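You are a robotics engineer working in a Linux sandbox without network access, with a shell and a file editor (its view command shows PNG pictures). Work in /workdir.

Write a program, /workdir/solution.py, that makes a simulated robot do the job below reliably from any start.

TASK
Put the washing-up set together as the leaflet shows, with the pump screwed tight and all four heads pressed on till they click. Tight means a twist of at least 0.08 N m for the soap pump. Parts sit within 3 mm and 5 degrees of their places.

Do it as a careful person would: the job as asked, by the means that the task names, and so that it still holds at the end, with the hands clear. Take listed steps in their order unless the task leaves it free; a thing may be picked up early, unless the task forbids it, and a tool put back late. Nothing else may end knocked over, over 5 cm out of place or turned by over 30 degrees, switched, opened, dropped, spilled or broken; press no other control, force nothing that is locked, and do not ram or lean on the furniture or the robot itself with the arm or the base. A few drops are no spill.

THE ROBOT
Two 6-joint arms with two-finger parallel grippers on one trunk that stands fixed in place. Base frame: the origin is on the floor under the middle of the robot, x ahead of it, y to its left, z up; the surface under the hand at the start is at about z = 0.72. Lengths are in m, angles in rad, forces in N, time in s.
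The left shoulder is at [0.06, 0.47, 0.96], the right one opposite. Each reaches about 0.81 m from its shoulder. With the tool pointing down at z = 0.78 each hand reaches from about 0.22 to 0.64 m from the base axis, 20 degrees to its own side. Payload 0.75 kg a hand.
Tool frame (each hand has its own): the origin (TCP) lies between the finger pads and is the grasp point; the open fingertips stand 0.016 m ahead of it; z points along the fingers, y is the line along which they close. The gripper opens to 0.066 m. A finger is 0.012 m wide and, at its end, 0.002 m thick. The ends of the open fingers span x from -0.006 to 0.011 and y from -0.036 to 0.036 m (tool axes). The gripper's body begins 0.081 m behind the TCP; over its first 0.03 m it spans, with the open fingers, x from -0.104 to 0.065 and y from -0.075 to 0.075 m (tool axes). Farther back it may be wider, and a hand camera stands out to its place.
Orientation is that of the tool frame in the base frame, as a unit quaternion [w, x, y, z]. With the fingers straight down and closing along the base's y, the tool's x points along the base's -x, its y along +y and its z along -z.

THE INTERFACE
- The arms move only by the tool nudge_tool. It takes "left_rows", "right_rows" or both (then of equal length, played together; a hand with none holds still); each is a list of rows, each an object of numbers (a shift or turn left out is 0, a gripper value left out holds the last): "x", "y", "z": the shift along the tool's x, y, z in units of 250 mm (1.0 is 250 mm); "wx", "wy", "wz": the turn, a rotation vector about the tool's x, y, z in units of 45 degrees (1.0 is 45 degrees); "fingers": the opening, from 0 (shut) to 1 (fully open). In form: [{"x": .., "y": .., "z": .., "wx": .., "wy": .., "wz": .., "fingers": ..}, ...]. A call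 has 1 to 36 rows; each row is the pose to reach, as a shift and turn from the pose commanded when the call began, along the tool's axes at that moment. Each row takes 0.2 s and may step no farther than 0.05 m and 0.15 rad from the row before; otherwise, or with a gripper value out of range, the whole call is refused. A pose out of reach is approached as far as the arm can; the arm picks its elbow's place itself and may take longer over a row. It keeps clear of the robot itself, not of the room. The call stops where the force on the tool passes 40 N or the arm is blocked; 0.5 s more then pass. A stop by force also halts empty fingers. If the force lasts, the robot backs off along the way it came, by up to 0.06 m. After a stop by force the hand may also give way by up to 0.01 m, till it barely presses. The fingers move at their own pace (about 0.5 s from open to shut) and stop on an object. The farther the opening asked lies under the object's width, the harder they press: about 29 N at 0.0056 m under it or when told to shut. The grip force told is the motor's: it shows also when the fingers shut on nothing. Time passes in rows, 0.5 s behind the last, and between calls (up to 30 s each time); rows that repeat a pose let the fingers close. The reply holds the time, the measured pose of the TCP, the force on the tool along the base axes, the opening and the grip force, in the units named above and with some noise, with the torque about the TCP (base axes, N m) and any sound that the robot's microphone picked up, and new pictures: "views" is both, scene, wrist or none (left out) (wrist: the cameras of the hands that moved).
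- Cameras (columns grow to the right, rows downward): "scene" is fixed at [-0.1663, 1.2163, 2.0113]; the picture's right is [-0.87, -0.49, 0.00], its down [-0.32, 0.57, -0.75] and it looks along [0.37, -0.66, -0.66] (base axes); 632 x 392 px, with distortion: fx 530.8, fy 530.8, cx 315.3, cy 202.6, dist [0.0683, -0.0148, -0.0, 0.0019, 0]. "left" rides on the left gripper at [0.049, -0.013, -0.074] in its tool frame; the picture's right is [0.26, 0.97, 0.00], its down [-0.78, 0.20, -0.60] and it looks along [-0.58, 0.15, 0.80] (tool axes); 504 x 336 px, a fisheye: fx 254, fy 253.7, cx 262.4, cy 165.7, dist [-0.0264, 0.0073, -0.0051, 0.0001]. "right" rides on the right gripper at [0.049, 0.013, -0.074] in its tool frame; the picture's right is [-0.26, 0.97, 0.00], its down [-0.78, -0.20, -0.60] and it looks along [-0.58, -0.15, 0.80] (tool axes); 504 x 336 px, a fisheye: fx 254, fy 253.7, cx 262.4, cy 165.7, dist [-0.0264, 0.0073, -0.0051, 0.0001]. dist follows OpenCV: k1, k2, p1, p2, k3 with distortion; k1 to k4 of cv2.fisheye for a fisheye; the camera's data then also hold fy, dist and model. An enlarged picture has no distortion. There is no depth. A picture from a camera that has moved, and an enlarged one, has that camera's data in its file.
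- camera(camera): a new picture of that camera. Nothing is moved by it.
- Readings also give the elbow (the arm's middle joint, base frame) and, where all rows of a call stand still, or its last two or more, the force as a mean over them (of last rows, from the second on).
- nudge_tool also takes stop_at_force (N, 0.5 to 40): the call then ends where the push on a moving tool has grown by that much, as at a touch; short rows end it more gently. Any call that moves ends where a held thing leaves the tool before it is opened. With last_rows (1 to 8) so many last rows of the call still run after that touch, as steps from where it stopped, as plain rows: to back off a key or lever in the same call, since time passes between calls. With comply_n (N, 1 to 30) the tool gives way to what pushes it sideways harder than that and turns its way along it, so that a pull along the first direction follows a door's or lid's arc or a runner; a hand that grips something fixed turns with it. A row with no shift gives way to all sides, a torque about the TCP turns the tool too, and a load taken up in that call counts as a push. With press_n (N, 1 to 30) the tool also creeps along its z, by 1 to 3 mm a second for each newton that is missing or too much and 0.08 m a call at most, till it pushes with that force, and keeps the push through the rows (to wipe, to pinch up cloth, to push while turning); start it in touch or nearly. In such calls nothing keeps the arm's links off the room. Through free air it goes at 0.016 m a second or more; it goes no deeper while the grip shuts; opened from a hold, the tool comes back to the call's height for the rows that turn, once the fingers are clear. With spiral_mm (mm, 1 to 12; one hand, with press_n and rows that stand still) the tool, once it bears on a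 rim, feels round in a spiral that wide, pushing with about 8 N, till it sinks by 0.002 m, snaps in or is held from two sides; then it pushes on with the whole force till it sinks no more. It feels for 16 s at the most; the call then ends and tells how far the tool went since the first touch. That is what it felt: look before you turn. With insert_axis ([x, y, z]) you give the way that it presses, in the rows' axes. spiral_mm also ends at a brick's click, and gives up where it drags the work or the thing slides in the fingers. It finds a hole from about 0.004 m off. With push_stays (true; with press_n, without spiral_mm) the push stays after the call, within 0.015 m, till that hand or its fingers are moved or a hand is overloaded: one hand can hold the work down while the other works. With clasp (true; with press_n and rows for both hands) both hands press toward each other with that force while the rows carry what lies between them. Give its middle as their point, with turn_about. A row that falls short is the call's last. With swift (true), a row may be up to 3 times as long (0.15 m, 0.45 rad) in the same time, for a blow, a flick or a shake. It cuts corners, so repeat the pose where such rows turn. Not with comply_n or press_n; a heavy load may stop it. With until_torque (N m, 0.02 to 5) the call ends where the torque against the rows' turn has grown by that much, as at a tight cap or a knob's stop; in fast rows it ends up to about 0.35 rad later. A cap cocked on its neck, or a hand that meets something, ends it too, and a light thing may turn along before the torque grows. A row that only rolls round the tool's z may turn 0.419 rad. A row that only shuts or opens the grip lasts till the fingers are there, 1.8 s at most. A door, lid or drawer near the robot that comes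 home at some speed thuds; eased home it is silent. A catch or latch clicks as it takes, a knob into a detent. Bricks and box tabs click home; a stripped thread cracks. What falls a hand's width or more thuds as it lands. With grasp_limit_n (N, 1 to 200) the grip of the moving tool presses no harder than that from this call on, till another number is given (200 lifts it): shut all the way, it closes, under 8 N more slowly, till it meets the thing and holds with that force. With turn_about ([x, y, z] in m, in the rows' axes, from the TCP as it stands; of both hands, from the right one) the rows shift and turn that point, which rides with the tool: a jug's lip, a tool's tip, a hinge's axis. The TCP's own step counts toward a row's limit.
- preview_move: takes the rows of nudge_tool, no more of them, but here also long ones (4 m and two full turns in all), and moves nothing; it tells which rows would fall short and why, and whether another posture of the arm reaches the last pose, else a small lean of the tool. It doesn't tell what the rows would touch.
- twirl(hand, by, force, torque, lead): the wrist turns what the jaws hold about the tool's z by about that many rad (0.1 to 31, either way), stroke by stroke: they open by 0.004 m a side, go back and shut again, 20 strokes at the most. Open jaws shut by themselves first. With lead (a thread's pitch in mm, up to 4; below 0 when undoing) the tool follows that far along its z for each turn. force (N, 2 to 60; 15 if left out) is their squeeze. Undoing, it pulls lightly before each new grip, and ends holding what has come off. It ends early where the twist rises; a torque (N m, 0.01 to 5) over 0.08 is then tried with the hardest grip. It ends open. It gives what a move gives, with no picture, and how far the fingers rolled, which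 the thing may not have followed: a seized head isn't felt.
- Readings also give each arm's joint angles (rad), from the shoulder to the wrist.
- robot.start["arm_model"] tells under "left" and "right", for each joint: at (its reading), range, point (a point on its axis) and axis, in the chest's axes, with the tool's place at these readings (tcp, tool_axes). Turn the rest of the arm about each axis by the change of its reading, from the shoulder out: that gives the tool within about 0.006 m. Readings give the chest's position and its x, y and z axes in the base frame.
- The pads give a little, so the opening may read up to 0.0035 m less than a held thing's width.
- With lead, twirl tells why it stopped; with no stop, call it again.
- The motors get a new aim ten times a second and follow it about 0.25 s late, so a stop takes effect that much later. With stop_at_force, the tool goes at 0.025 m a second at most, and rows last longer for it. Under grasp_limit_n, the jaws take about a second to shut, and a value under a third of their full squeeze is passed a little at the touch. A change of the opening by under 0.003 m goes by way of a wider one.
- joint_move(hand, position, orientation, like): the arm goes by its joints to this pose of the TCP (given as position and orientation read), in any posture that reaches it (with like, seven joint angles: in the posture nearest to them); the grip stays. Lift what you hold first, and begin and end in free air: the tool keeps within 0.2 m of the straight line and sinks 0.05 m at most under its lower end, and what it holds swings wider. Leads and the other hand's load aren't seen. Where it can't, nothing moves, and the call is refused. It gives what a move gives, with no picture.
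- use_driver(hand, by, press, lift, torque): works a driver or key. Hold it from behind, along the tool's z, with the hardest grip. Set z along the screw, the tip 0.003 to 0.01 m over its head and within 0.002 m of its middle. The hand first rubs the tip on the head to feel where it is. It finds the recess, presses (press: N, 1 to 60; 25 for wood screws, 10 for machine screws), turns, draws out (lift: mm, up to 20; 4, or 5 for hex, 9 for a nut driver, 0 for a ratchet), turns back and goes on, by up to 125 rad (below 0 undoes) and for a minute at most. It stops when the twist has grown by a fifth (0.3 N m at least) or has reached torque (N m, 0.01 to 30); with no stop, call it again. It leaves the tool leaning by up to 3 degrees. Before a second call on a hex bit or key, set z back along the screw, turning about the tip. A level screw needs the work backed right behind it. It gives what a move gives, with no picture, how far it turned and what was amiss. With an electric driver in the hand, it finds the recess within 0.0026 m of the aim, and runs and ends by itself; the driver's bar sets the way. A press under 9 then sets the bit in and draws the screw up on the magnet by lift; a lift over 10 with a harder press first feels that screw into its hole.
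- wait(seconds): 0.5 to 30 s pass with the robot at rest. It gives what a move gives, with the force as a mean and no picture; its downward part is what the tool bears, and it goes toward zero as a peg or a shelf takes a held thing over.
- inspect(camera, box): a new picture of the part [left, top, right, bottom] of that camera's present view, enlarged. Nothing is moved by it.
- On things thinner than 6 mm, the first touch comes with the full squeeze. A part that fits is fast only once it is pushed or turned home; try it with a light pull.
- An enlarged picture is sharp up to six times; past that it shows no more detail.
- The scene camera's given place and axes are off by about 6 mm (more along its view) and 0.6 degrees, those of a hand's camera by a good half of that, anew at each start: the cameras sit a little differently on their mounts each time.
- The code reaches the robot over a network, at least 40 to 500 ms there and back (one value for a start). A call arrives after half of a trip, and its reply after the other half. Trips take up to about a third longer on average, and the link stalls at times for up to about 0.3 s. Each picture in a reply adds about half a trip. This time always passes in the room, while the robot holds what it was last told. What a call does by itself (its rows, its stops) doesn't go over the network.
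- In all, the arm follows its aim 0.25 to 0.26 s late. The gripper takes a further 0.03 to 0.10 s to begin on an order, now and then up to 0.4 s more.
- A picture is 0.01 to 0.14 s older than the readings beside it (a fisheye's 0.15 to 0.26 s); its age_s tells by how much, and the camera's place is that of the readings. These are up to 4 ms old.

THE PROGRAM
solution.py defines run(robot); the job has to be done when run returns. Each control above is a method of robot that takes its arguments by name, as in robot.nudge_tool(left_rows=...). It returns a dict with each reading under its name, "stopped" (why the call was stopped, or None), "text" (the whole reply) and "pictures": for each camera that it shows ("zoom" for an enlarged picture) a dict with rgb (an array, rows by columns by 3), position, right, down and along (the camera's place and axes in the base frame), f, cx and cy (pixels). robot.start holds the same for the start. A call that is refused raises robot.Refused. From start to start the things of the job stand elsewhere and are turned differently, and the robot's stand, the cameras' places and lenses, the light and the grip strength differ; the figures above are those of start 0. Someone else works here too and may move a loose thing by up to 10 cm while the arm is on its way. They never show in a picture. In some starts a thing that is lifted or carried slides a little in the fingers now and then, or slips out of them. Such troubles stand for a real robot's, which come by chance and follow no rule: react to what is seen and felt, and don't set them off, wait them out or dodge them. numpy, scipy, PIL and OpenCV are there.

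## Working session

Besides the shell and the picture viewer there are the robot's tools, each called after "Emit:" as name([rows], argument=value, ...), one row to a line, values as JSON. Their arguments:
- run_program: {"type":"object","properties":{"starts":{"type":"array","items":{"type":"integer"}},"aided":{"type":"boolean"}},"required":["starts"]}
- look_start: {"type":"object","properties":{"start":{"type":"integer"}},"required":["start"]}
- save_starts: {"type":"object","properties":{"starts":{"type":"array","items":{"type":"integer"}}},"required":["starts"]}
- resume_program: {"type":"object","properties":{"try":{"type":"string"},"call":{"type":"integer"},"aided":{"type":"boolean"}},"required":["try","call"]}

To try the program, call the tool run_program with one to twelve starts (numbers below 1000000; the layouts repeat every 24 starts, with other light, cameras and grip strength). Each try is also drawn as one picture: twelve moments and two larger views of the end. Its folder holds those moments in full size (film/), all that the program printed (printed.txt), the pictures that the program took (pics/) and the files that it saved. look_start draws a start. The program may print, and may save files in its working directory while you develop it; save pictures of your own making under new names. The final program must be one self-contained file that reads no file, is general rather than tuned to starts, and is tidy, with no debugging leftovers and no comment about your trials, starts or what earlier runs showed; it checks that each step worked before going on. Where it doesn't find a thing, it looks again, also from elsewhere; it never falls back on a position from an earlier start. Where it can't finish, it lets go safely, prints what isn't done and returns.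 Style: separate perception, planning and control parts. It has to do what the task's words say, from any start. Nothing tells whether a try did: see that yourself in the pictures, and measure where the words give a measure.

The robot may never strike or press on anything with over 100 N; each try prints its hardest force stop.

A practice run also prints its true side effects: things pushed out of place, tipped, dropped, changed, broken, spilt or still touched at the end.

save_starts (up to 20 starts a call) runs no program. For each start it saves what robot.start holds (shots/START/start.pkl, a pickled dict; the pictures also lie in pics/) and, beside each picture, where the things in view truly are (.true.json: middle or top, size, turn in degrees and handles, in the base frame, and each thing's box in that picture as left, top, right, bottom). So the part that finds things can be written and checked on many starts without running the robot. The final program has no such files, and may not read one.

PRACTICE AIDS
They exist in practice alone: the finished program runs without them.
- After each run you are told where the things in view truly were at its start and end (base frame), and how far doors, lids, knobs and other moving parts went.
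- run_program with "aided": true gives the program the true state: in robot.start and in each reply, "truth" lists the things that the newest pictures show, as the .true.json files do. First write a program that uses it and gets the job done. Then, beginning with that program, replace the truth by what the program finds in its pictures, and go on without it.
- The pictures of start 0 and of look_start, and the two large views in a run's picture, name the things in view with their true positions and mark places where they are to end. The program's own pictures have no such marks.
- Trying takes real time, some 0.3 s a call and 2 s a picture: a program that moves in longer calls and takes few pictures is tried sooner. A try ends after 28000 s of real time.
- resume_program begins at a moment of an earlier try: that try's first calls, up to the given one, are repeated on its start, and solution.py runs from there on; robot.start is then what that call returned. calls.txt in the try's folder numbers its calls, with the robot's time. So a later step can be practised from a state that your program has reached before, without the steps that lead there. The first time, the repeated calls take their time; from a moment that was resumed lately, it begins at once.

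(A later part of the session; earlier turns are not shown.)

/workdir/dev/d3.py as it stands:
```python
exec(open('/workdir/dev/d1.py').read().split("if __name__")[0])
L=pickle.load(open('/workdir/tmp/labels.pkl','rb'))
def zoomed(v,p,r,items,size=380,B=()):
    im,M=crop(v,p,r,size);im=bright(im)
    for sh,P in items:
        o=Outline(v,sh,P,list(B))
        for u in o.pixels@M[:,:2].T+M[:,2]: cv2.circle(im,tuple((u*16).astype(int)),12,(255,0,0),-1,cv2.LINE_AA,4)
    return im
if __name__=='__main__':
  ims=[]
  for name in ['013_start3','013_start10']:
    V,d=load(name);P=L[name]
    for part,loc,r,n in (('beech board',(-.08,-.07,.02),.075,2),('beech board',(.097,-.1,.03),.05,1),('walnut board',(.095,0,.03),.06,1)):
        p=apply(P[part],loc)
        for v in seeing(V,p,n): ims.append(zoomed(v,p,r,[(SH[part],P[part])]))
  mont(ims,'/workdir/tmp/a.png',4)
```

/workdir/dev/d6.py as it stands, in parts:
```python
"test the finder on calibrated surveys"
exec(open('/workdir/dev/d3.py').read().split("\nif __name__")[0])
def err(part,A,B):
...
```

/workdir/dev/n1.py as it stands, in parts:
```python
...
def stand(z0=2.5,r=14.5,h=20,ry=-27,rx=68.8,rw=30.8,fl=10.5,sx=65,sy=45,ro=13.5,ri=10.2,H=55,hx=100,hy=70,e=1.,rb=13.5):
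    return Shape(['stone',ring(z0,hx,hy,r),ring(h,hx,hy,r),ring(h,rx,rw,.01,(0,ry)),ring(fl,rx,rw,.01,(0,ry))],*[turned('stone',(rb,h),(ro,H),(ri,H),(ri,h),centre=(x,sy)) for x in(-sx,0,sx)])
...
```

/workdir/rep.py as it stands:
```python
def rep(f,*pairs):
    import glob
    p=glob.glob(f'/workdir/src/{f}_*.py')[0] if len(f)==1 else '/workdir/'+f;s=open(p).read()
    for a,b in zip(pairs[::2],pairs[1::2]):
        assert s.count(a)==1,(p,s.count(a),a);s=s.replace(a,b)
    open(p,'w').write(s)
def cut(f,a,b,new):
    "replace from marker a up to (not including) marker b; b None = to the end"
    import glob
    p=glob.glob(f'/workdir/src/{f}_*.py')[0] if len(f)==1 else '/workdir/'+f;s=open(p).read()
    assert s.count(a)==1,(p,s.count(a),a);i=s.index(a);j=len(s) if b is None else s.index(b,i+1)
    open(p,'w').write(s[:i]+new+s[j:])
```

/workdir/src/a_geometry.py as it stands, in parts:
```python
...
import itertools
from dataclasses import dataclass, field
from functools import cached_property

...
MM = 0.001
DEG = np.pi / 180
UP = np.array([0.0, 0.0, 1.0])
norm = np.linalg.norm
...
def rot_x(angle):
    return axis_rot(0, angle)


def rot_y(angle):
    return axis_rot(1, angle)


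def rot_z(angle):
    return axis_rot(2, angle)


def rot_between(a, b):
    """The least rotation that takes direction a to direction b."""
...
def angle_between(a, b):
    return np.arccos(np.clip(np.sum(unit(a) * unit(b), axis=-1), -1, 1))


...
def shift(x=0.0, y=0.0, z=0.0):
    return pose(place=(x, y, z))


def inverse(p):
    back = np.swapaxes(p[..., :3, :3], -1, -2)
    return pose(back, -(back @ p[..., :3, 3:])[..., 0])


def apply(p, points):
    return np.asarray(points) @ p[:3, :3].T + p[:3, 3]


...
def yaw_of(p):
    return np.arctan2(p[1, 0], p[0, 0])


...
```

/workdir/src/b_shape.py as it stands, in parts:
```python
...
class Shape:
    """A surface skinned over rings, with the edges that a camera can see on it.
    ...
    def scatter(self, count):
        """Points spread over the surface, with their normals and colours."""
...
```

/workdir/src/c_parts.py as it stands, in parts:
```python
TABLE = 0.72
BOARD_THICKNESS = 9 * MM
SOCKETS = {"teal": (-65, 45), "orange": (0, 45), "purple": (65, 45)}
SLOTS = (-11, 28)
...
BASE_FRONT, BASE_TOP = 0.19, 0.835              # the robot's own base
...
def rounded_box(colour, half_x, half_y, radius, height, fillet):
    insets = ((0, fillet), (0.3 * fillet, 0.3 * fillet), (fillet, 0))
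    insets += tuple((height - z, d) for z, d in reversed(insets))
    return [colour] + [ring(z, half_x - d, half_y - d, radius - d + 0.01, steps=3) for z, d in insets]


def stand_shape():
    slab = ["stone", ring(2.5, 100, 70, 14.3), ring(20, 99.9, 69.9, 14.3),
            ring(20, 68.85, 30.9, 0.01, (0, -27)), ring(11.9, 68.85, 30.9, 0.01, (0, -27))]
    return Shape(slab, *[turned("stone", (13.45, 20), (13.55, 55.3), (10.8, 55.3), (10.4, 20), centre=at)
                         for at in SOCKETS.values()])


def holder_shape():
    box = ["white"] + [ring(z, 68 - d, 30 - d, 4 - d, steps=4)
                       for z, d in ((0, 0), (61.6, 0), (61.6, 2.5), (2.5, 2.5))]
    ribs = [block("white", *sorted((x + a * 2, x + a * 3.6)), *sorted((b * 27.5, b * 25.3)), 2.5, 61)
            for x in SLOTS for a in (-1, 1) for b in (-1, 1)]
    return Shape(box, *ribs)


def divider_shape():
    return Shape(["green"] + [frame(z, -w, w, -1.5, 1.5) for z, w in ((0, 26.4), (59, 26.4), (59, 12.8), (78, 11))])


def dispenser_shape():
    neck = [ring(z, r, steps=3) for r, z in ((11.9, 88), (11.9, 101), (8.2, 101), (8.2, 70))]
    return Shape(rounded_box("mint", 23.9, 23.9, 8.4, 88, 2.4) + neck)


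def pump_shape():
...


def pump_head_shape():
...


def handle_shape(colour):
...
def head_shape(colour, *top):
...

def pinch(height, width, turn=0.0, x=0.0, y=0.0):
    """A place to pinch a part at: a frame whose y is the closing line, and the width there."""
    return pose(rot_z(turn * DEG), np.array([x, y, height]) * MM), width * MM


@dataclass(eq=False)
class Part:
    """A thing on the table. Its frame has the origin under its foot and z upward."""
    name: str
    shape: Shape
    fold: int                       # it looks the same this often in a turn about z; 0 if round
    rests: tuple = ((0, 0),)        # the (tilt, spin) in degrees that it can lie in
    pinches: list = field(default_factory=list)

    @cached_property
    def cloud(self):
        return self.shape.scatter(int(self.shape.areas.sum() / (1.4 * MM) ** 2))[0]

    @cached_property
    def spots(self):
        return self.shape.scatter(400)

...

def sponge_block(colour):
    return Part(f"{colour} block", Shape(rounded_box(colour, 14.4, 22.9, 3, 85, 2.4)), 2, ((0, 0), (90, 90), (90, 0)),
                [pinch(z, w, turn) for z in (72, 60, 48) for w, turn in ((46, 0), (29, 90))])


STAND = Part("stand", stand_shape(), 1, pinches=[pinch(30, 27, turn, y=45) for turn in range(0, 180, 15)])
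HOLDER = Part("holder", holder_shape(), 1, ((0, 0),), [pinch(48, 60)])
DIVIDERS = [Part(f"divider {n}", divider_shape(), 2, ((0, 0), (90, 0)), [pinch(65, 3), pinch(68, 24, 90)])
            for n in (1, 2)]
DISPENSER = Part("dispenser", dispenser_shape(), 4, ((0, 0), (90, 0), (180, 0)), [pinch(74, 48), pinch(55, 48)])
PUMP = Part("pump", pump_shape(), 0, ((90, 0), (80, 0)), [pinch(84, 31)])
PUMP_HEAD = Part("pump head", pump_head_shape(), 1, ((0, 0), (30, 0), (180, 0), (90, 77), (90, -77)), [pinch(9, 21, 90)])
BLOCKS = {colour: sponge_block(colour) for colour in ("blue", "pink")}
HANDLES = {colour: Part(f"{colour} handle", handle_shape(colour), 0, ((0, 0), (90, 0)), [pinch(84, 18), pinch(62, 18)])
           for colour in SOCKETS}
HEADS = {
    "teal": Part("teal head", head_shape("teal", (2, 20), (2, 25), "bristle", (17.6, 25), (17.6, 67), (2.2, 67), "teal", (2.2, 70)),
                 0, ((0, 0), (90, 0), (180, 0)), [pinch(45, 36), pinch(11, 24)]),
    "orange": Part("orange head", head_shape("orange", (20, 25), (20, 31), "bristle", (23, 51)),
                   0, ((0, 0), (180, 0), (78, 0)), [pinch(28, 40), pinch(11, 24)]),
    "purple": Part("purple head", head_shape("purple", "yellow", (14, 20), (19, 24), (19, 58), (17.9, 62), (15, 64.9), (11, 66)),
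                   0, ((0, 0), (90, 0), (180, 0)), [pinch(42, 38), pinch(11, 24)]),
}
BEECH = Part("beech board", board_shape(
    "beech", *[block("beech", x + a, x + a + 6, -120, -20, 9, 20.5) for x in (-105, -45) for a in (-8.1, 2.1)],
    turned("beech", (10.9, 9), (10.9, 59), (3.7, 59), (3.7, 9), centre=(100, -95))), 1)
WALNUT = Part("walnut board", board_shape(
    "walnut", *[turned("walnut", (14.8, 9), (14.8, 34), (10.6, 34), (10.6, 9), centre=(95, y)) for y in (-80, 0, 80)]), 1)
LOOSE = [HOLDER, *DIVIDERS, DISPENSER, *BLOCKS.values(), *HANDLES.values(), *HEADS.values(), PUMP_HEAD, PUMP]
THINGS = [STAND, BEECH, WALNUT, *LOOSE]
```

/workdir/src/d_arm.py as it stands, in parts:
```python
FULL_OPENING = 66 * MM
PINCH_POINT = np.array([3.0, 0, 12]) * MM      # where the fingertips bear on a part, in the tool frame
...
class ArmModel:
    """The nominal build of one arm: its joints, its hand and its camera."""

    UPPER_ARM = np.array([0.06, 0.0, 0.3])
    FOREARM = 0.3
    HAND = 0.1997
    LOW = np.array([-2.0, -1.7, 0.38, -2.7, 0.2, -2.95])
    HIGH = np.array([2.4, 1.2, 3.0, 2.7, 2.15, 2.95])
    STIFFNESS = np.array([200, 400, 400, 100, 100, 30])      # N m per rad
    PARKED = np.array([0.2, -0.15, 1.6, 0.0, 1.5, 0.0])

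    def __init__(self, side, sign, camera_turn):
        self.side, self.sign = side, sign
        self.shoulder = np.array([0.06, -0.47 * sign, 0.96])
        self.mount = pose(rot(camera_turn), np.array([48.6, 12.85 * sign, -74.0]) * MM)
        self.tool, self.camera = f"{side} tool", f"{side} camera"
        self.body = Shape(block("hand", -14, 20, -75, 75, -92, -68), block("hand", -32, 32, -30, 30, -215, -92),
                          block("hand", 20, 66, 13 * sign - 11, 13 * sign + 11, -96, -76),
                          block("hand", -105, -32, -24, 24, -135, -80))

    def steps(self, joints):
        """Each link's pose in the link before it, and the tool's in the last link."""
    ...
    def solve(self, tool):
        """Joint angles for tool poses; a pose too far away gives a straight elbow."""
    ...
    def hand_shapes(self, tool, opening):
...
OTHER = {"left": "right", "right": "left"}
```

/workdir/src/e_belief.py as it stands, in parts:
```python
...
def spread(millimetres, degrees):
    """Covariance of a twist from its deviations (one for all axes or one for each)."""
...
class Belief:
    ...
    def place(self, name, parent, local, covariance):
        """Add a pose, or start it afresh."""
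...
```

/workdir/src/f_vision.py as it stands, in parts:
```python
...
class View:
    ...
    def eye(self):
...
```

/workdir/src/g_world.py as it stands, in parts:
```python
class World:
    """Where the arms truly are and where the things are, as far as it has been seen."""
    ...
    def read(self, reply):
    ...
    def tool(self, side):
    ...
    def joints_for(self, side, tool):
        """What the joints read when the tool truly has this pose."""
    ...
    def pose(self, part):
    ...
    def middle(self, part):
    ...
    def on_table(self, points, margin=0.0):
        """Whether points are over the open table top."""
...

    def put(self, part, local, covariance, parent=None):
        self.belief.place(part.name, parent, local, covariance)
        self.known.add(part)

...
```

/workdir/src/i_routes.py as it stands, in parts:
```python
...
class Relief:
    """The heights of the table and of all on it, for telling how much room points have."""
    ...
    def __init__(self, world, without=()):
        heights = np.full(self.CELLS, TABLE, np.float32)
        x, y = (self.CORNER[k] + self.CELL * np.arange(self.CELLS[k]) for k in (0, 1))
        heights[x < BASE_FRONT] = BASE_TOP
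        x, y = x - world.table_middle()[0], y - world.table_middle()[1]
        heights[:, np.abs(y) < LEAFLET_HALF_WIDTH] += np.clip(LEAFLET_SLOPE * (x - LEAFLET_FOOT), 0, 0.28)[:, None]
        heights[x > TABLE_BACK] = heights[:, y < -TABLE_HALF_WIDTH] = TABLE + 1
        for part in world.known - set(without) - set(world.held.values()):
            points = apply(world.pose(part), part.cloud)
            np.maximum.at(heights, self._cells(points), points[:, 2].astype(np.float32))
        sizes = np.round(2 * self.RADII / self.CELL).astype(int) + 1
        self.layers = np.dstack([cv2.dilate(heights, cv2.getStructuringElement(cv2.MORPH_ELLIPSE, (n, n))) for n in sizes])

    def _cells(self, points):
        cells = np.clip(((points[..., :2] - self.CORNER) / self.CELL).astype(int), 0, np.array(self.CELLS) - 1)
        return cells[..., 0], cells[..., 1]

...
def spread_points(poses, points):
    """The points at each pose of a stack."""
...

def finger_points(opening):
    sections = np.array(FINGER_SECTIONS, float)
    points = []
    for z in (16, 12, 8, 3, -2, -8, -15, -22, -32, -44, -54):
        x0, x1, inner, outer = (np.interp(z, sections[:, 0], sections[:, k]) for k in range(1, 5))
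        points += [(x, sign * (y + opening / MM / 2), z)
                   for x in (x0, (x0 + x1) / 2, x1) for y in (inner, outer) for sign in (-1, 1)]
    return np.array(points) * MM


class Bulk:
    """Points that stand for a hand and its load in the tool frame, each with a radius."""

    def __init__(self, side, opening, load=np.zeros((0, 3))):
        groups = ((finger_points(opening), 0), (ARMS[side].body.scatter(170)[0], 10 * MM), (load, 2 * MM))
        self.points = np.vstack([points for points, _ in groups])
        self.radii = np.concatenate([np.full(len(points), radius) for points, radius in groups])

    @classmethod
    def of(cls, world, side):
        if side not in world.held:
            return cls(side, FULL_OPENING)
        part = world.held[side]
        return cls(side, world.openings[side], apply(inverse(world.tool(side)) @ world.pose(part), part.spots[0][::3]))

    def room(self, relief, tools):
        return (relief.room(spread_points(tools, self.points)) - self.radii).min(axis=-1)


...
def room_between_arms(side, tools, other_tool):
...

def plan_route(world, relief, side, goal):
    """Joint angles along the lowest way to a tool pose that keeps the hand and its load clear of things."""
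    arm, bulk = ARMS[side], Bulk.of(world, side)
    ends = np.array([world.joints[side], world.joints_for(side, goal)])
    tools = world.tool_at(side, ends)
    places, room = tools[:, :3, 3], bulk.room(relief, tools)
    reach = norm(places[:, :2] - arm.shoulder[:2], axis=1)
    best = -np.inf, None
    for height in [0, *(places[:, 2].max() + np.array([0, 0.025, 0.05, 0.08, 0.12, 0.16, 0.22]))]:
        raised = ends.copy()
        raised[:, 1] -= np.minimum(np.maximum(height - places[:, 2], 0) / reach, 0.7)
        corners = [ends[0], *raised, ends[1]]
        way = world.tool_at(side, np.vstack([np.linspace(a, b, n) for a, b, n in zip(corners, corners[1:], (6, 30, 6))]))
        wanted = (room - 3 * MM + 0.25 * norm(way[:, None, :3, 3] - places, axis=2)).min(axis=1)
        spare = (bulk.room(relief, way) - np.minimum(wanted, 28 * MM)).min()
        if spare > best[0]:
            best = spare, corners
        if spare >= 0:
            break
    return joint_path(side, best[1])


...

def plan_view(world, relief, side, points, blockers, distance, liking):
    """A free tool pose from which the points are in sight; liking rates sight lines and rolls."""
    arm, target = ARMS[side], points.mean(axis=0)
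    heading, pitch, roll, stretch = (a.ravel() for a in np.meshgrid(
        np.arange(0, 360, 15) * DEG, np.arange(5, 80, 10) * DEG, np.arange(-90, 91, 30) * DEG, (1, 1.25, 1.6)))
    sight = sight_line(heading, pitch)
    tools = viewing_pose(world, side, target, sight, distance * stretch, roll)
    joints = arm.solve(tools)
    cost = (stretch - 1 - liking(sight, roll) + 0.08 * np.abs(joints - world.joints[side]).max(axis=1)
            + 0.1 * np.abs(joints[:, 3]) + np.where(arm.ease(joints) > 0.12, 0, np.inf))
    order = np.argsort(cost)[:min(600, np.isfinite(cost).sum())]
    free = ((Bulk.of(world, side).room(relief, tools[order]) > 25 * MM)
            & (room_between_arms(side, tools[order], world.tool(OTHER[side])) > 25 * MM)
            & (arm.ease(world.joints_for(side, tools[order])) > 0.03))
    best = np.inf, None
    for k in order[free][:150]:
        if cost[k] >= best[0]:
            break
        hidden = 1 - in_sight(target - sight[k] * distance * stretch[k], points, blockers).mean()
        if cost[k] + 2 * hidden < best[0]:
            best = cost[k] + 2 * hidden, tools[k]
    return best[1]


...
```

```bash
cd /workdir && python - <<'EOF'
from rep import *
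rep('d','[200, 400, 400, 100, 100, 30]','[200, 260, 230, 100, 90, 30]')
cut('c','def pinch(','@dataclass(eq=False)','''@dataclass
class Pinch:
    """A place to pinch a part at; measures in mm and degrees."""
    height: float
    width: float
    angles: tuple                   # from where the fingers may come: 0 is from the top, 180 from below
    turn: float = 0                 # of the closing line, from the part's y
    x: float = 0
    y: float = 0
    cost: float = 0
    firm: bool = True               # good enough for fitting the part


''')
rep('c','''    pinches: list = field(default_factory=list)
''','''    pinches: tuple = ()
    reversible: bool = False        # it looks the same upside down

    @cached_property
    def symmetries(self):
        turns = rot_z(np.linspace(0, 2 * np.pi, self.fold or 24, endpoint=False))
        return pose(np.concatenate([turns, turns @ rot_x(np.pi)]) if self.reversible else turns,
                    self.shape.middle * UP) @ shift(z=-self.shape.middle[2])
''')
cut('c','def sponge_block','BEECH = ','''def sponge_block(colour):
    pinches = [Pinch(z, width, angles, turn, cost=cost) for width, turn in ((46, 0), (29, 90))
               for z, angles, cost in ((72, (0, 130), 0), (55, (0, 180), 0.1))]
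    return Part(f"{colour} block", Shape(rounded_box(colour, 14.4, 22.9, 3, 85, 2.4)), 2,
                ((0, 0), (90, 90), (90, 0)), pinches, reversible=True)


STAND = Part("stand", stand_shape(), 1, pinches=[Pinch(38, 27, (0, 60), turn, y=45) for turn in range(0, 360, 15)])
HOLDER = Part("holder", holder_shape(), 1, ((0, 0), (90, 0), (90, 180), (180, 0)), [
    Pinch(46, 60, (-70, 70)), *[Pinch(48, 2.5, (-40, 40), 90, x, cost=1, firm=False) for x in (-66.7, 66.7)]])
DIVIDERS = [Part(f"divider {n}", divider_shape(), 2, ((0, 0), (90, 0)), [
    Pinch(67, 3, (0, 90)), Pinch(45, 3, (0, 180), cost=0.3), Pinch(25, 3, (60, 180), cost=0.3)]) for n in (1, 2)]
DISPENSER = Part("dispenser", dispenser_shape(), 4, ((0, 0), (90, 0)), [
    Pinch(73, 48, (0, 110)), Pinch(45, 48, (0, 180), cost=0.1), Pinch(28, 48, (50, 180), cost=0.2)])
PUMP = Part("pump", pump_shape(), 0, ((90, 0), (80, 0)), [
    Pinch(83, 31, (0, 150)), Pinch(62, 6, (80, 150), cost=0.3, firm=False), Pinch(104, 7, (0, 100), cost=0.4)])
PUMP_HEAD = Part("pump head", pump_head_shape(), 1, ((0, 0), (30, 0), (180, 0), (90, 77), (90, -77)), [
    Pinch(12, 21.5, (-180, 170), turn, cost=abs(turn - 90) / 150) for turn in (50, 70, 90, 110, 130)])
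BLOCKS = {colour: sponge_block(colour) for colour in ("blue", "pink")}
HANDLES = {colour: Part(f"{colour} handle", handle_shape(colour), 0, ((0, 0), (90, 0)), [
    Pinch(86, 18, (0, 120)), Pinch(55, 18, (0, 180), cost=0.2)]) for colour in SOCKETS}
COLLAR = Pinch(10, 24, (90, 180), cost=0.2)
HEADS = {
    "teal": Part("teal head", head_shape("teal", (2, 20), (2, 25), "bristle", (17.6, 25), (17.6, 67), (2.2, 67),
                                         "teal", (2.2, 70)),
                 0, ((0, 0), (90, 0), (180, 0)), [Pinch(38, 36, (0, 180)), Pinch(54, 36, (0, 180), cost=0.2), COLLAR]),
    "orange": Part("orange head", head_shape("orange", (20, 25), (20, 31), "bristle", (23, 51)),
                   0, ((0, 0), (180, 0), (85, 0)), [Pinch(30, 42, (0, 180)), COLLAR]),
    "purple": Part("purple head", head_shape("purple", "yellow", (14, 20), (19, 24), (19, 58), (17.9, 62),
                                             (15, 64.9), (11, 66)),
                   0, ((0, 0), (90, 0), (180, 0)), [Pinch(36, 38, (0, 180)), Pinch(50, 38, (0, 180), cost=0.2), COLLAR]),
}
''')
cut('c','LOOSE = [',None,'''LOOSE = [DISPENSER, *BLOCKS.values(), *DIVIDERS, HOLDER, HANDLES["teal"], HANDLES["purple"], HEADS["purple"],
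         HANDLES["orange"], HEADS["teal"], HEADS["orange"], PUMP_HEAD, PUMP]       # the easiest to tell apart first
THINGS = [STAND, WALNUT, BEECH, *LOOSE]


@dataclass(eq=False)
class Seat:
    """Where a part belongs on another; measures in mm and degrees."""
    part: Part
    on: Part
    place: tuple
    depth: float                    # the last stretch of its way, on which it is guided
    play: tuple                     # how far off it may come in, along its x and y
    turn: float = 0
    joint: str = "loose"            # or "click" or "screw"


def handle_seats(colours=("teal", "orange", "purple")):
    return ([Seat(HANDLES[c], STAND, (*SOCKETS[c], 20), 35, (1.5, 1.5)) for c in colours]
            + [Seat(HEADS[c], HANDLES[c], (0, 0, 100), 11, (1.5, 1.5), joint="click") for c in colours])


LEAFLET = [
    Seat(HOLDER, STAND, (0, -27, 12), 8, (0.9, 0.9)),
    *[Seat(divider, HOLDER, (x, 0, 2.5), 59, (1, 0.5), 90) for divider, x in zip(DIVIDERS, SLOTS)],
    Seat(DISPENSER, HOLDER, (-39, 0, 2.5), 78, (2.5, 2.5)),
    Seat(PUMP, DISPENSER, (0, 0, 12), 89, (1, 1), joint="screw"),
    Seat(PUMP_HEAD, PUMP, (0, 0, 105), 10, (0.8, 0.8), joint="click"),
    Seat(BLOCKS["blue"], HOLDER, (47.5, 0, 2.5), 78, (2.5, 2.5)),
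    Seat(BLOCKS["pink"], HOLDER, (8.5, 0, 2.5), 88, (2.5, 2.5)),
    *handle_seats()]
''')
rep('a','dataclass, field','dataclass','import cached_property','import cached_property, lru_cache')
rep('g','''    def put(self''','''    def seated_pose(self, seat):
        """Where the part is to be; one that sits on the round pump faces as the holder does."""
        below = self.pose(seat.on)
        if seat.on is PUMP:
            below = pose(rot_between(UP, below[:3, 2]) @ rot_z(yaw_of(self.pose(HOLDER))), below[:3, 3])
        return below @ pose(rot_z(seat.turn * DEG), np.array(seat.place) * MM)

    def put(self''')
rep('i','''        spare = (bulk.room(relief, way) - np.minimum(wanted, 28 * MM)).min()
''','''        spare = (bulk.room(relief, way) - np.minimum(wanted, 28 * MM)).min()
        midway = norm(way[:, None, :2, 3] - places[:, :2], axis=2).min(axis=1) > 0.06
        spare = spread_points(way[midway], bulk.points)[..., 2].min(initial=CRUISING + spare) - CRUISING
''','        if spare >= 0:','        if spare > -1e-6:','''def plan_route(''','''CRUISING = TABLE + 0.125        # over any loose part, wherever it may have been put meanwhile


def plan_route(''',
'''distance, liking):
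    """A free tool pose from which the points are in sight; liking rates sight lines and rolls."""''','''distance, liking, other_tools=()):
    """A tool pose, clear of the other arm's poses too, that shows the points; liking rates sight lines and rolls."""''',
'''            & (room_between_arms(side, tools[order], world.tool(OTHER[side])) > 25 * MM)
            & (arm.ease(world.joints_for(side, tools[order])) > 0.03))
''','''            & (arm.ease(world.joints_for(side, tools[order])) > 0.03))
    for other_tool in (world.tool(OTHER[side]), *other_tools):
        free &= room_between_arms(side, tools[order], other_tool) > 20 * MM
''','[:min(600,','[:min(900,')
EOF
cat > src/j_grasps.py <<'EOF'


@dataclass
class Grasp:
    hold: np.ndarray        # the tool's pose in the part's frame
    width: float
    back: float             # how far the tool has to back off to be clear of the part
    cost: float
    firm: bool

    @property
    def opening(self):
        return min(self.width + 14 * MM, FULL_OPENING)

    def at(self, hold):
        return Grasp(hold, self.width, self.back, self.cost, self.firm)


@lru_cache(None)
def grasps_of(part):
    grasps = []
    for pinch in part.pinches:
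        between = pose(rot_z(pinch.turn * DEG), np.array([pinch.x, pinch.y, pinch.height]) * MM)
        for angle, roll in itertools.product(range(pinch.angles[0], pinch.angles[1] + 1, 10), (0, np.pi)):
            hold = between @ pose(rot_y(np.pi + angle * DEG) @ rot_z(roll)) @ shift(*-PINCH_POINT)
            points = apply(inverse(hold), part.spots[0])
            near = (np.abs(points[:, 0]) < 20 * MM) & (np.abs(points[:, 1]) < 40 * MM)
            grasps.append(Grasp(hold, pinch.width * MM, 28 * MM - points[near, 2].min(), pinch.cost, pinch.firm))
    return grasps


def posture_cost(side, joints):
    """Stretched elbows, straight wrists and joints near their ends work badly."""
    ease, q = ARMS[side].ease(joints), np.moveaxis(joints, -1, 0)
    shortfalls = (1.1 - q[2]) / 0.55, (0.6 - q[4]) / 0.4, (0.25 - ease) / 0.3
    cost = sum(np.maximum(s, 0) ** 2 for s in shortfalls) + 0.05 * q[3] ** 2 + 0.03 * q[5] ** 2
    return np.where(ease > 0.04, cost, np.inf)


@lru_cache(None)
def hand_cloud(side, millimetres):
    shapes = ARMS[side].hand_shapes(np.eye(4), millimetres * MM)
    return [apply(at, shape.scatter(500)[0]) for shape, at in shapes]


def hands_clear(giver, given, taken):
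    """Whether both hands can be on the part, and can come and go along their own axes."""
    relative = inverse(given.hold) @ taken.hold
    if relative[2, 2] > 0.1 or norm(apply(relative, PINCH_POINT) - PINCH_POINT) < 15 * MM:
        return False
    own = hand_cloud(giver, round(given.width / MM)) + hand_cloud(giver, round(given.opening / MM))
    tree = cKDTree(np.vstack(own))
    return all(np.isinf(tree.query(apply(relative @ shift(z=-back), points), distance_upper_bound=room)[0]).all()
               for opening, back in ((taken.width, 0), (taken.opening, 0), (taken.opening, 15 * MM))
               for points, room in zip(hand_cloud(OTHER[giver], round(opening / MM)), (7 * MM, 7 * MM, 30 * MM)))


MEETING_POSES = pose(Rotation.random(900, random_state=0).as_matrix(),
                     np.tile([(0.38, 0, 1.02), (0.36, 0.1, 1.02), (0.36, -0.1, 1.02)], (300, 1)))


@dataclass
class Step:
    """A planned move of one hand, with the cost of it and of all that follows."""
    cost: float = np.inf
    side: str = None
    grasp: Grasp = None
    at: np.ndarray = None   # the part's pose


def cheapest(steps):
    return min(steps, key=lambda step: step.cost, default=Step())


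class GraspPlanner:
    """Finds how to bring a part to one of its goal poses: in one hand, or passed to the other."""

    PASSING = 1.3
    LIFT = 40 * MM

    def __init__(self, world, part, goals, rise, exact=True):
        self.world, self.part, self.rise, self.exact = world, part, rise, exact
        self.relief = Relief(world, [part])
        self.goals = (np.array(goals)[:, None] @ part.symmetries).reshape(-1, 4, 4)

    def _best(self, side, grasp, poses, rise, opening):
        """The best of a part's poses for having it in this grasp there, coming from above or going up."""
        tools = poses @ grasp.hold
        cost = posture_cost(side, ARMS[side].solve(tools)) + np.where(tools[:, 2, 2] > 0.05, np.inf, 0)
        some = np.argsort(cost)[:min(14, np.isfinite(cost).sum())]
        if not len(some):
            return Step()
        tools = tools[some]
        ways = np.stack([tools, tools @ shift(z=-grasp.back / 2), tools @ shift(z=-grasp.back), shift(z=rise) @ tools])
        room = Bulk(side, opening).room(self.relief, ways[:3]).min(axis=0)
        cost = (np.array([1, 0.01, 0.2, 0.3]) @ posture_cost(side, self.world.joints_for(side, ways))
                + np.where(room > 1 * MM, 2.5 * np.exp(-room / (3.5 * MM)), np.inf) + 0.8 * (1 + tools[:, 2, 2]))
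        return Step(cost.min(), side, grasp, poses[some[cost.argmin()]])

    def placing(self, side, grasp):
        if self.exact and not grasp.firm:
            return Step()
        return self._best(side, grasp, self.goals, self.rise, min(grasp.width + 8 * MM, FULL_OPENING))

    @cached_property
    def placings(self):
        return {side: [self.placing(side, grasp) for grasp in grasps_of(self.part)] for side in ARMS}

    def passing(self, giver, given, worst=np.inf):
        """How and where the other hand best takes the part over."""
        taker, best = OTHER[giver], Step(worst)
        symmetries = self.part.symmetries if self.part.fold else self.part.symmetries[::3]
        tools = MEETING_POSES
        own = 0.5 * posture_cost(giver, ARMS[giver].solve(tools))
        tools, own = tools[own < 0.4], own[own < 0.4]
        for placing in sorted(self.placings[taker], key=lambda step: step.cost + (step.grasp.cost if step.grasp else 0)):
            onward = self.PASSING + placing.cost + (placing.grasp.cost if placing.grasp else 0)
            if not onward + 0.2 < best.cost:
                break
            for symmetry in symmetries:
                taken = placing.grasp.at(symmetry @ placing.grasp.hold)
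                if hands_clear(giver, given, taken):
                    best = cheapest([best, self._meeting(giver, given, taken, tools, own + onward)])
        return best if best.side else Step()

    def _meeting(self, giver, given, taken, tools, cost):
        taker, poses = OTHER[giver], tools @ inverse(given.hold)
        others = poses @ taken.hold
        cost = cost + 0.3 * (1 + given.hold[:3, 2] @ taken.hold[:3, 2]) + sum(
            0.25 * posture_cost(side, ARMS[side].solve(at @ shift(z=-back)))
            for side, at, back in ((taker, others, 0), (taker, others, taken.back + 0.05), (giver, tools, given.back + 0.03)))
        for k in np.argsort(cost)[:5]:
            if all(Bulk(side, FULL_OPENING).room(self.relief, at) > 25 * MM
                   and ARMS[side].ease(self.world.joints_for(side, at)) > 0.1
                   for side, at in ((giver, tools[k]), (taker, others[k]))):
                return Step(cost[k], taker, taken, poses[k])
        return Step()

    def picking(self, lift=LIFT, may_pass=True):
        """How best to take the part from where it lies."""
        poses = self.world.pose(self.part) @ self.part.symmetries
        picks = [(self._best(side, grasp, poses, lift, grasp.opening), placing)
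                 for side in ARMS for grasp, placing in zip(grasps_of(self.part), self.placings[side])]
        picks = sorted(((pick.cost + pick.grasp.cost, pick, placing) for pick, placing in picks if pick.cost < np.inf),
                       key=lambda item: item[0])
        best = cheapest(Step(cost + placing.cost, pick.side, pick.grasp, pick.at) for cost, pick, placing in picks)
        for cost, pick, _ in picks[:24] if may_pass else ():
            passing = self.passing(pick.side, pick.grasp, best.cost - cost)
            best = cheapest([best, Step(cost + passing.cost, pick.side, pick.grasp, pick.at)])
        return best


def footprint_distance(at, part, points):
    """How far points lie beside the rectangle under an upright part."""
    beyond = np.abs(apply(inverse(at), points)[..., :2]) - part.shape.corners.max(axis=0)[:2]
    return norm(np.maximum(beyond, 0), axis=-1)


def stand_way(world, goal):
    """The stand's poses on a straight slide to a place."""
    at = world.pose(STAND)
    return [shift(*share * (goal - at[:2, 3])) @ at for share in np.linspace(0, 1, 8)]


def in_stands_way(world, goal, things, margin):
    way = stand_way(world, goal)
    found = []
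    for part in things:
        if part in world.known:
            points = apply(world.pose(part), part.shape.edge_points[::5])
            distances = [footprint_distance(at, STAND, points).min() for at in way]
            if min(distances) < min(margin, distances[0] - 1 * MM) or distances[0] == 0 and part in LOOSE:
                found.append(part)
    return found


def stand_cost(world, place):
    """How awkward the work would be with the stand at a place."""
    at = pose(world.pose(STAND)[:3, :3], (*place, TABLE))
    holder, sockets = (apply(at, np.array(points) * MM)[:, :2] for points in (
        [(-39, -27, 0), (28, -27, 0)], [(-65, 45, 0), (65, 45, 0)]))
    limits = (("left", holder, 0.535), ("right", holder, 0.6), ("left", sockets, 0.63), ("right", sockets, 0.59))
    return sum((max(norm(points - ARMS[side].shoulder[:2], axis=1).max() - most, 0) / 0.03) ** 2
               for side, points, most in limits)


def plan_stand(world):
    """Where to slide the stand so that both arms reach all its seats, and what that saves."""
    here = world.pose(STAND)[:2, 3]
    near_edge = here[0] - apply(world.pose(STAND), STAND.shape.corners)[:, 0].min()
    places = np.mgrid[BASE_FRONT + near_edge + 0.04:0.5:0.015, -0.12:0.12:0.015].reshape(2, -1).T
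    costs = np.array([stand_cost(world, place) + 0.8 + 3 * norm(place - here) for place in places])
    best = stand_cost(world, here), here
    for k in np.argsort(costs):
        if costs[k] < best[0] and not in_stands_way(world, places[k], (BEECH, WALNUT), 12 * MM):
            cost = costs[k] + 0.7 * len(in_stands_way(world, places[k], LOOSE, 28 * MM))
            best = min(best, (cost, places[k]), key=lambda item: item[0])
    return best[1]


def free_places(world, part, keep_clear, count=3):
    """Upright poses on open, level spots near each arm, away from the given poses of the stand."""
    grid = np.mgrid[0.26:0.6:0.02, -0.54:0.55:0.02, 0:1].reshape(3, -1).T
    radius = norm(part.shape.corners[:, :2], axis=1).max()
    rim = grid[:, None] + np.vstack([k * (radius + 6 * MM) * rot_z(np.arange(12) * 30 * DEG)[:, 0] for k in (0.4, 1)])
    floor = world.floor(rim)
    rim[..., 2] = floor + 0.05
    room = Relief(world, [part]).layers[Relief.cells(rim)][..., -1].max(axis=1) < TABLE + BOARD_THICKNESS + 3 * MM
    good = room & (np.ptp(floor, axis=1) == 0) & world.on_table(grid, radius + 0.04)
    for at in keep_clear:
        good &= footprint_distance(at, STAND, grid) > radius + 0.06
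    poses = []
    for arm in ARMS.values():
        cost = np.abs(norm((grid - arm.shoulder)[:, :2], axis=1) - 0.44) + 0.15 * np.abs(grid[:, 1])
        for k in [k for k in np.argsort(cost) if good[k]][:3 * count:3]:
            yaws = np.arange(0, 360 / part.fold, 30) * DEG if part.fold else [0]
            poses += [pose(rot_z(yaw), (*grid[k, :2], floor[k, 0])) for yaw in yaws]
    return poses
EOF
python - <<'EOF'
from rep import *
s=open('/workdir/src/i_routes.py').read().replace('self._cells','self.cells').replace('''    def _cells(self, points):
        cells = np.clip(((points[..., :2] - self.CORNER) / self.CELL).astype(int), 0, np.array(self.CELLS) - 1)''','''    @classmethod
    def cells(cls, points):
        cells = np.clip(((points[..., :2] - cls.CORNER) / cls.CELL).astype(int), 0, np.array(cls.CELLS) - 1)''').replace('def finger_points','@lru_cache(64)\ndef finger_points').replace('ARMS[side].body.scatter(170)[0]','ARMS[side].body_points')
open('/workdir/src/i_routes.py','w').write(s)
rep('d','''-135, -80))
''','''-135, -80))
        self.body_points = self.body.scatter(170)[0]
''')
EOF
cat > dev/p1.py <<'EOF'
"plan whole jobs on labelled layouts"
exec(open('/workdir/dev/d3.py').read().split("\nif __name__")[0])
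def desc(st): 
    T=st.at@st.grasp.hold;p=apply(st.grasp.hold,PINCH_POINT)/MM
    return f"{st.side[0]} z{p[2]:.0f} a{angle_between(st.grasp.hold[:3,2],-UP)/DEG:.0f} t{angle_between(T[:3,2],-UP)/DEG:.0f}"
def go(w,part,goals,rise,exact):
    t=time.time();P=GraspPlanner(w,part,goals,rise,exact);a=P.picking()
    if a.cost==np.inf: return f"{part.name}: NONE",goals[0]
    b=P.placing(a.side,a.grasp);c=P.passing(a.side,a.grasp,b.cost);s=desc(a)
    if c.side: b=P.placing(c.side,c.grasp);s+=' >>'
    return (f"{part.name}: {a.cost:.1f} {s} > {desc(b)} {time.time()-t:.0f}s" if a.cost>1.3 or not exact else ''),b.at
for name in list(D)[int(sys.argv[1])::2]:
    w=World(Run(name).calls[0][2]);t0=time.time()
    for k,P in L[name].items(): w.put(PART[k],P,spread(1,1))
    g=plan_stand(w);out=[];print(name,w.pose(STAND)[:2,3],'->',g,round(stand_cost(w,g),1))
    for part in in_stands_way(w,g,LOOSE,28*MM):
        s,at=go(w,part,free_places(w,part,stand_way(w,g)),.03,False);out.append('['+s+']');w.put(part,at,spread(1,1))
    w.put(STAND,stand_way(w,g)[-1],spread(1,1))
    for seat in LEAFLET:
        s,at=go(w,seat.part,[w.seated_pose(seat)],(seat.depth+10)*MM,True);out.append(s);w.put(seat.part,w.seated_pose(seat),spread(1,1))
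    print('   ',' | '.join(o for o in out if o),round(time.time()-t0),flush=True)
EOF
python dev/p1.py 0 > tmp/o1.txt & python dev/p1.py 1; wait; cat tmp/o1.txt
```

```text
013_start1 [ 0.36 -0.04] -> [ 0.33 -0.01] 4.1
    holder: NONE | pump: 2.2 l z104 a70 t34 > l z104 a70 t70 0s | pump head: 3.3 l z12 a10 t11 > l z12 a10 t10 1s | blue block: 2.1 l z72 a90 t1 >> > r z13 a180 t0 1s | pink block: 1.4 r z72 a30 t29 > r z72 a30 t30 1s 6
013_start3 [ 0.55 -0.01] -> [0.34 0.  ] 2.8
    [teal head: 0.0 r z38 a0 t0 > r z38 a0 t0 1s] | holder: 4.3 l z46 a50 t46 > l z46 a50 t50 0s | pump: 1.5 l z104 a50 t36 > l z104 a50 t50 1s | blue block: 2.2 l z72 a80 t11 >> > r z13 a180 t0 1s | pink block: 1.9 l z72 a70 t21 >> > r z13 a180 t0 1s 7
013_start7 [ 0.42 -0.06] -> [0.35 0.03] 2.5
    [dispenser: 0.0 l z73 a0 t0 > l z73 a0 t0 1s] | holder: 2.5 l z46 a10 t10 > l z46 a10 t10 0s | pump: NONE | blue block: 1.4 l z72 a10 t10 > l z72 a10 t10 1s | purple head: 1.9 r z10 a150 t30 >> > l z36 a10 t10 1s 6
013_start9 [ 0.47 -0.07] -> [0.33 0.02] 3.2
    [dispenser: 0.0 l z73 a0 t0 > l z73 a0 t0 1s] | [pump head: 0.6 l z12 a0 t3 > l z12 a0 t0 2s] | holder: NONE | pump: 3.3 l z62 a100 t30 >> > r z104 a10 t10 1s | blue block: 2.2 l z72 a90 t1 >> > r z13 a170 t10 1s 9
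013_start13 [0.55 0.01] -> [0.3  0.04] 0.5
    [blue block: 0.0 l z72 a0 t1 > l z72 a0 t0 1s] | [pump: 1.8 l z83 a90 t1 > l z83 a90 t90 1s] | holder: NONE | teal head: 1.4 r z38 a90 t1 > r z38 a90 t90 1s 8
013_start18 [0.44 0.01] -> [0.3 0. ] 0.4
    pump: 1.5 l z104 a70 t23 > l z104 a70 t70 1s | pink block: 3.1 l z72 a60 t59 >> > r z13 a180 t0 0s | teal head: 1.7 r z38 a80 t17 > r z38 a80 t80 0s | purple head: 1.3 r z36 a90 t12 > r z36 a90 t90 1s 6
012_start0 [0.38 0.  ] -> [0.34 0.03] 0.7
    dispenser: 2.4 l z45 a100 t10 >> > r z73 a30 t30 0s | pump: 1.7 l z104 a70 t6 > l z104 a70 t70 0s | pump head: NONE 6
013_start2 [ 0.54 -0.12] -> [ 0.33 -0.03] 6.7
    holder: 1.6 l z46 a20 t20 > l z46 a20 t20 0s | pump: 2.6 l z104 a70 t47 > l z104 a70 t70 0s | orange head: 2.0 r z10 a150 t30 >> > l z30 a10 t10 0s 6
013_start4 [ 0.55 -0.11] -> [ 0.3  -0.03] 5.0
    [pink block: 0.0 r z72 a0 t0 > r z72 a0 t0 1s] | [purple head: 0.0 r z36 a0 t0 > r z36 a0 t0 1s] | holder: NONE | pump: 2.3 l z104 a50 t48 > l z104 a50 t50 1s | pump head: NONE | teal head: 3.7 r z10 a130 t44 >> > l z38 a20 t20 0s 8
013_start8 [ 0.4  -0.09] -> [ 0.31 -0.01] 0.5
    [pump head: 1.1 l z12 a10 t8 > l z12 a10 t10 2s] | pump: 1.6 r z104 a50 t40 > r z104 a50 t50 0s | blue block: 2.1 l z72 a90 t1 >> > r z13 a180 t0 1s | pink block: 1.7 l z72 a0 t1 > l z72 a0 t0 0s | purple head: 4.4 r z50 a60 t60 > r z50 a60 t60 0s 8
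013_start10 [ 0.53 -0.01] -> [0.33 0.02] 2.8
    [dispenser: 1.9 l z45 a100 t25 >> > r z73 a20 t20 1s] | pump: 1.5 l z104 a60 t28 > l z104 a60 t60 0s | pink block: 2.1 l z72 a70 t19 >> > r z13 a180 t0 1s 7
013_start17 [ 0.52 -0.07] -> [0.35 0.03] 2.4
    [holder: 1.9 r z48 a40 t40 > r z48 a40 t40 0s] | pump: 1.4 l z104 a60 t27 > l z104 a60 t60 0s | pump head: 1.3 l z12 a30 t9 > l z12 a30 t30 1s | pink block: 3.0 l z72 a50 t40 >> > r z13 a180 t0 0s | orange head: 1.7 r z10 a160 t20 >> > l z30 a0 t0 0s 6
013_start19 [ 0.43 -0.04] -> [0.35 0.  ] 4.0
    holder: 2.3 l z46 a10 t10 > l z46 a10 t10 0s | dispenser: 2.1 l z28 a120 t31 >> > r z73 a0 t0 0s | pump: 2.6 r z104 a70 t36 > r z104 a70 t70 0s | blue block: 1.7 l z72 a0 t1 > l z72 a0 t0 0s 6
```

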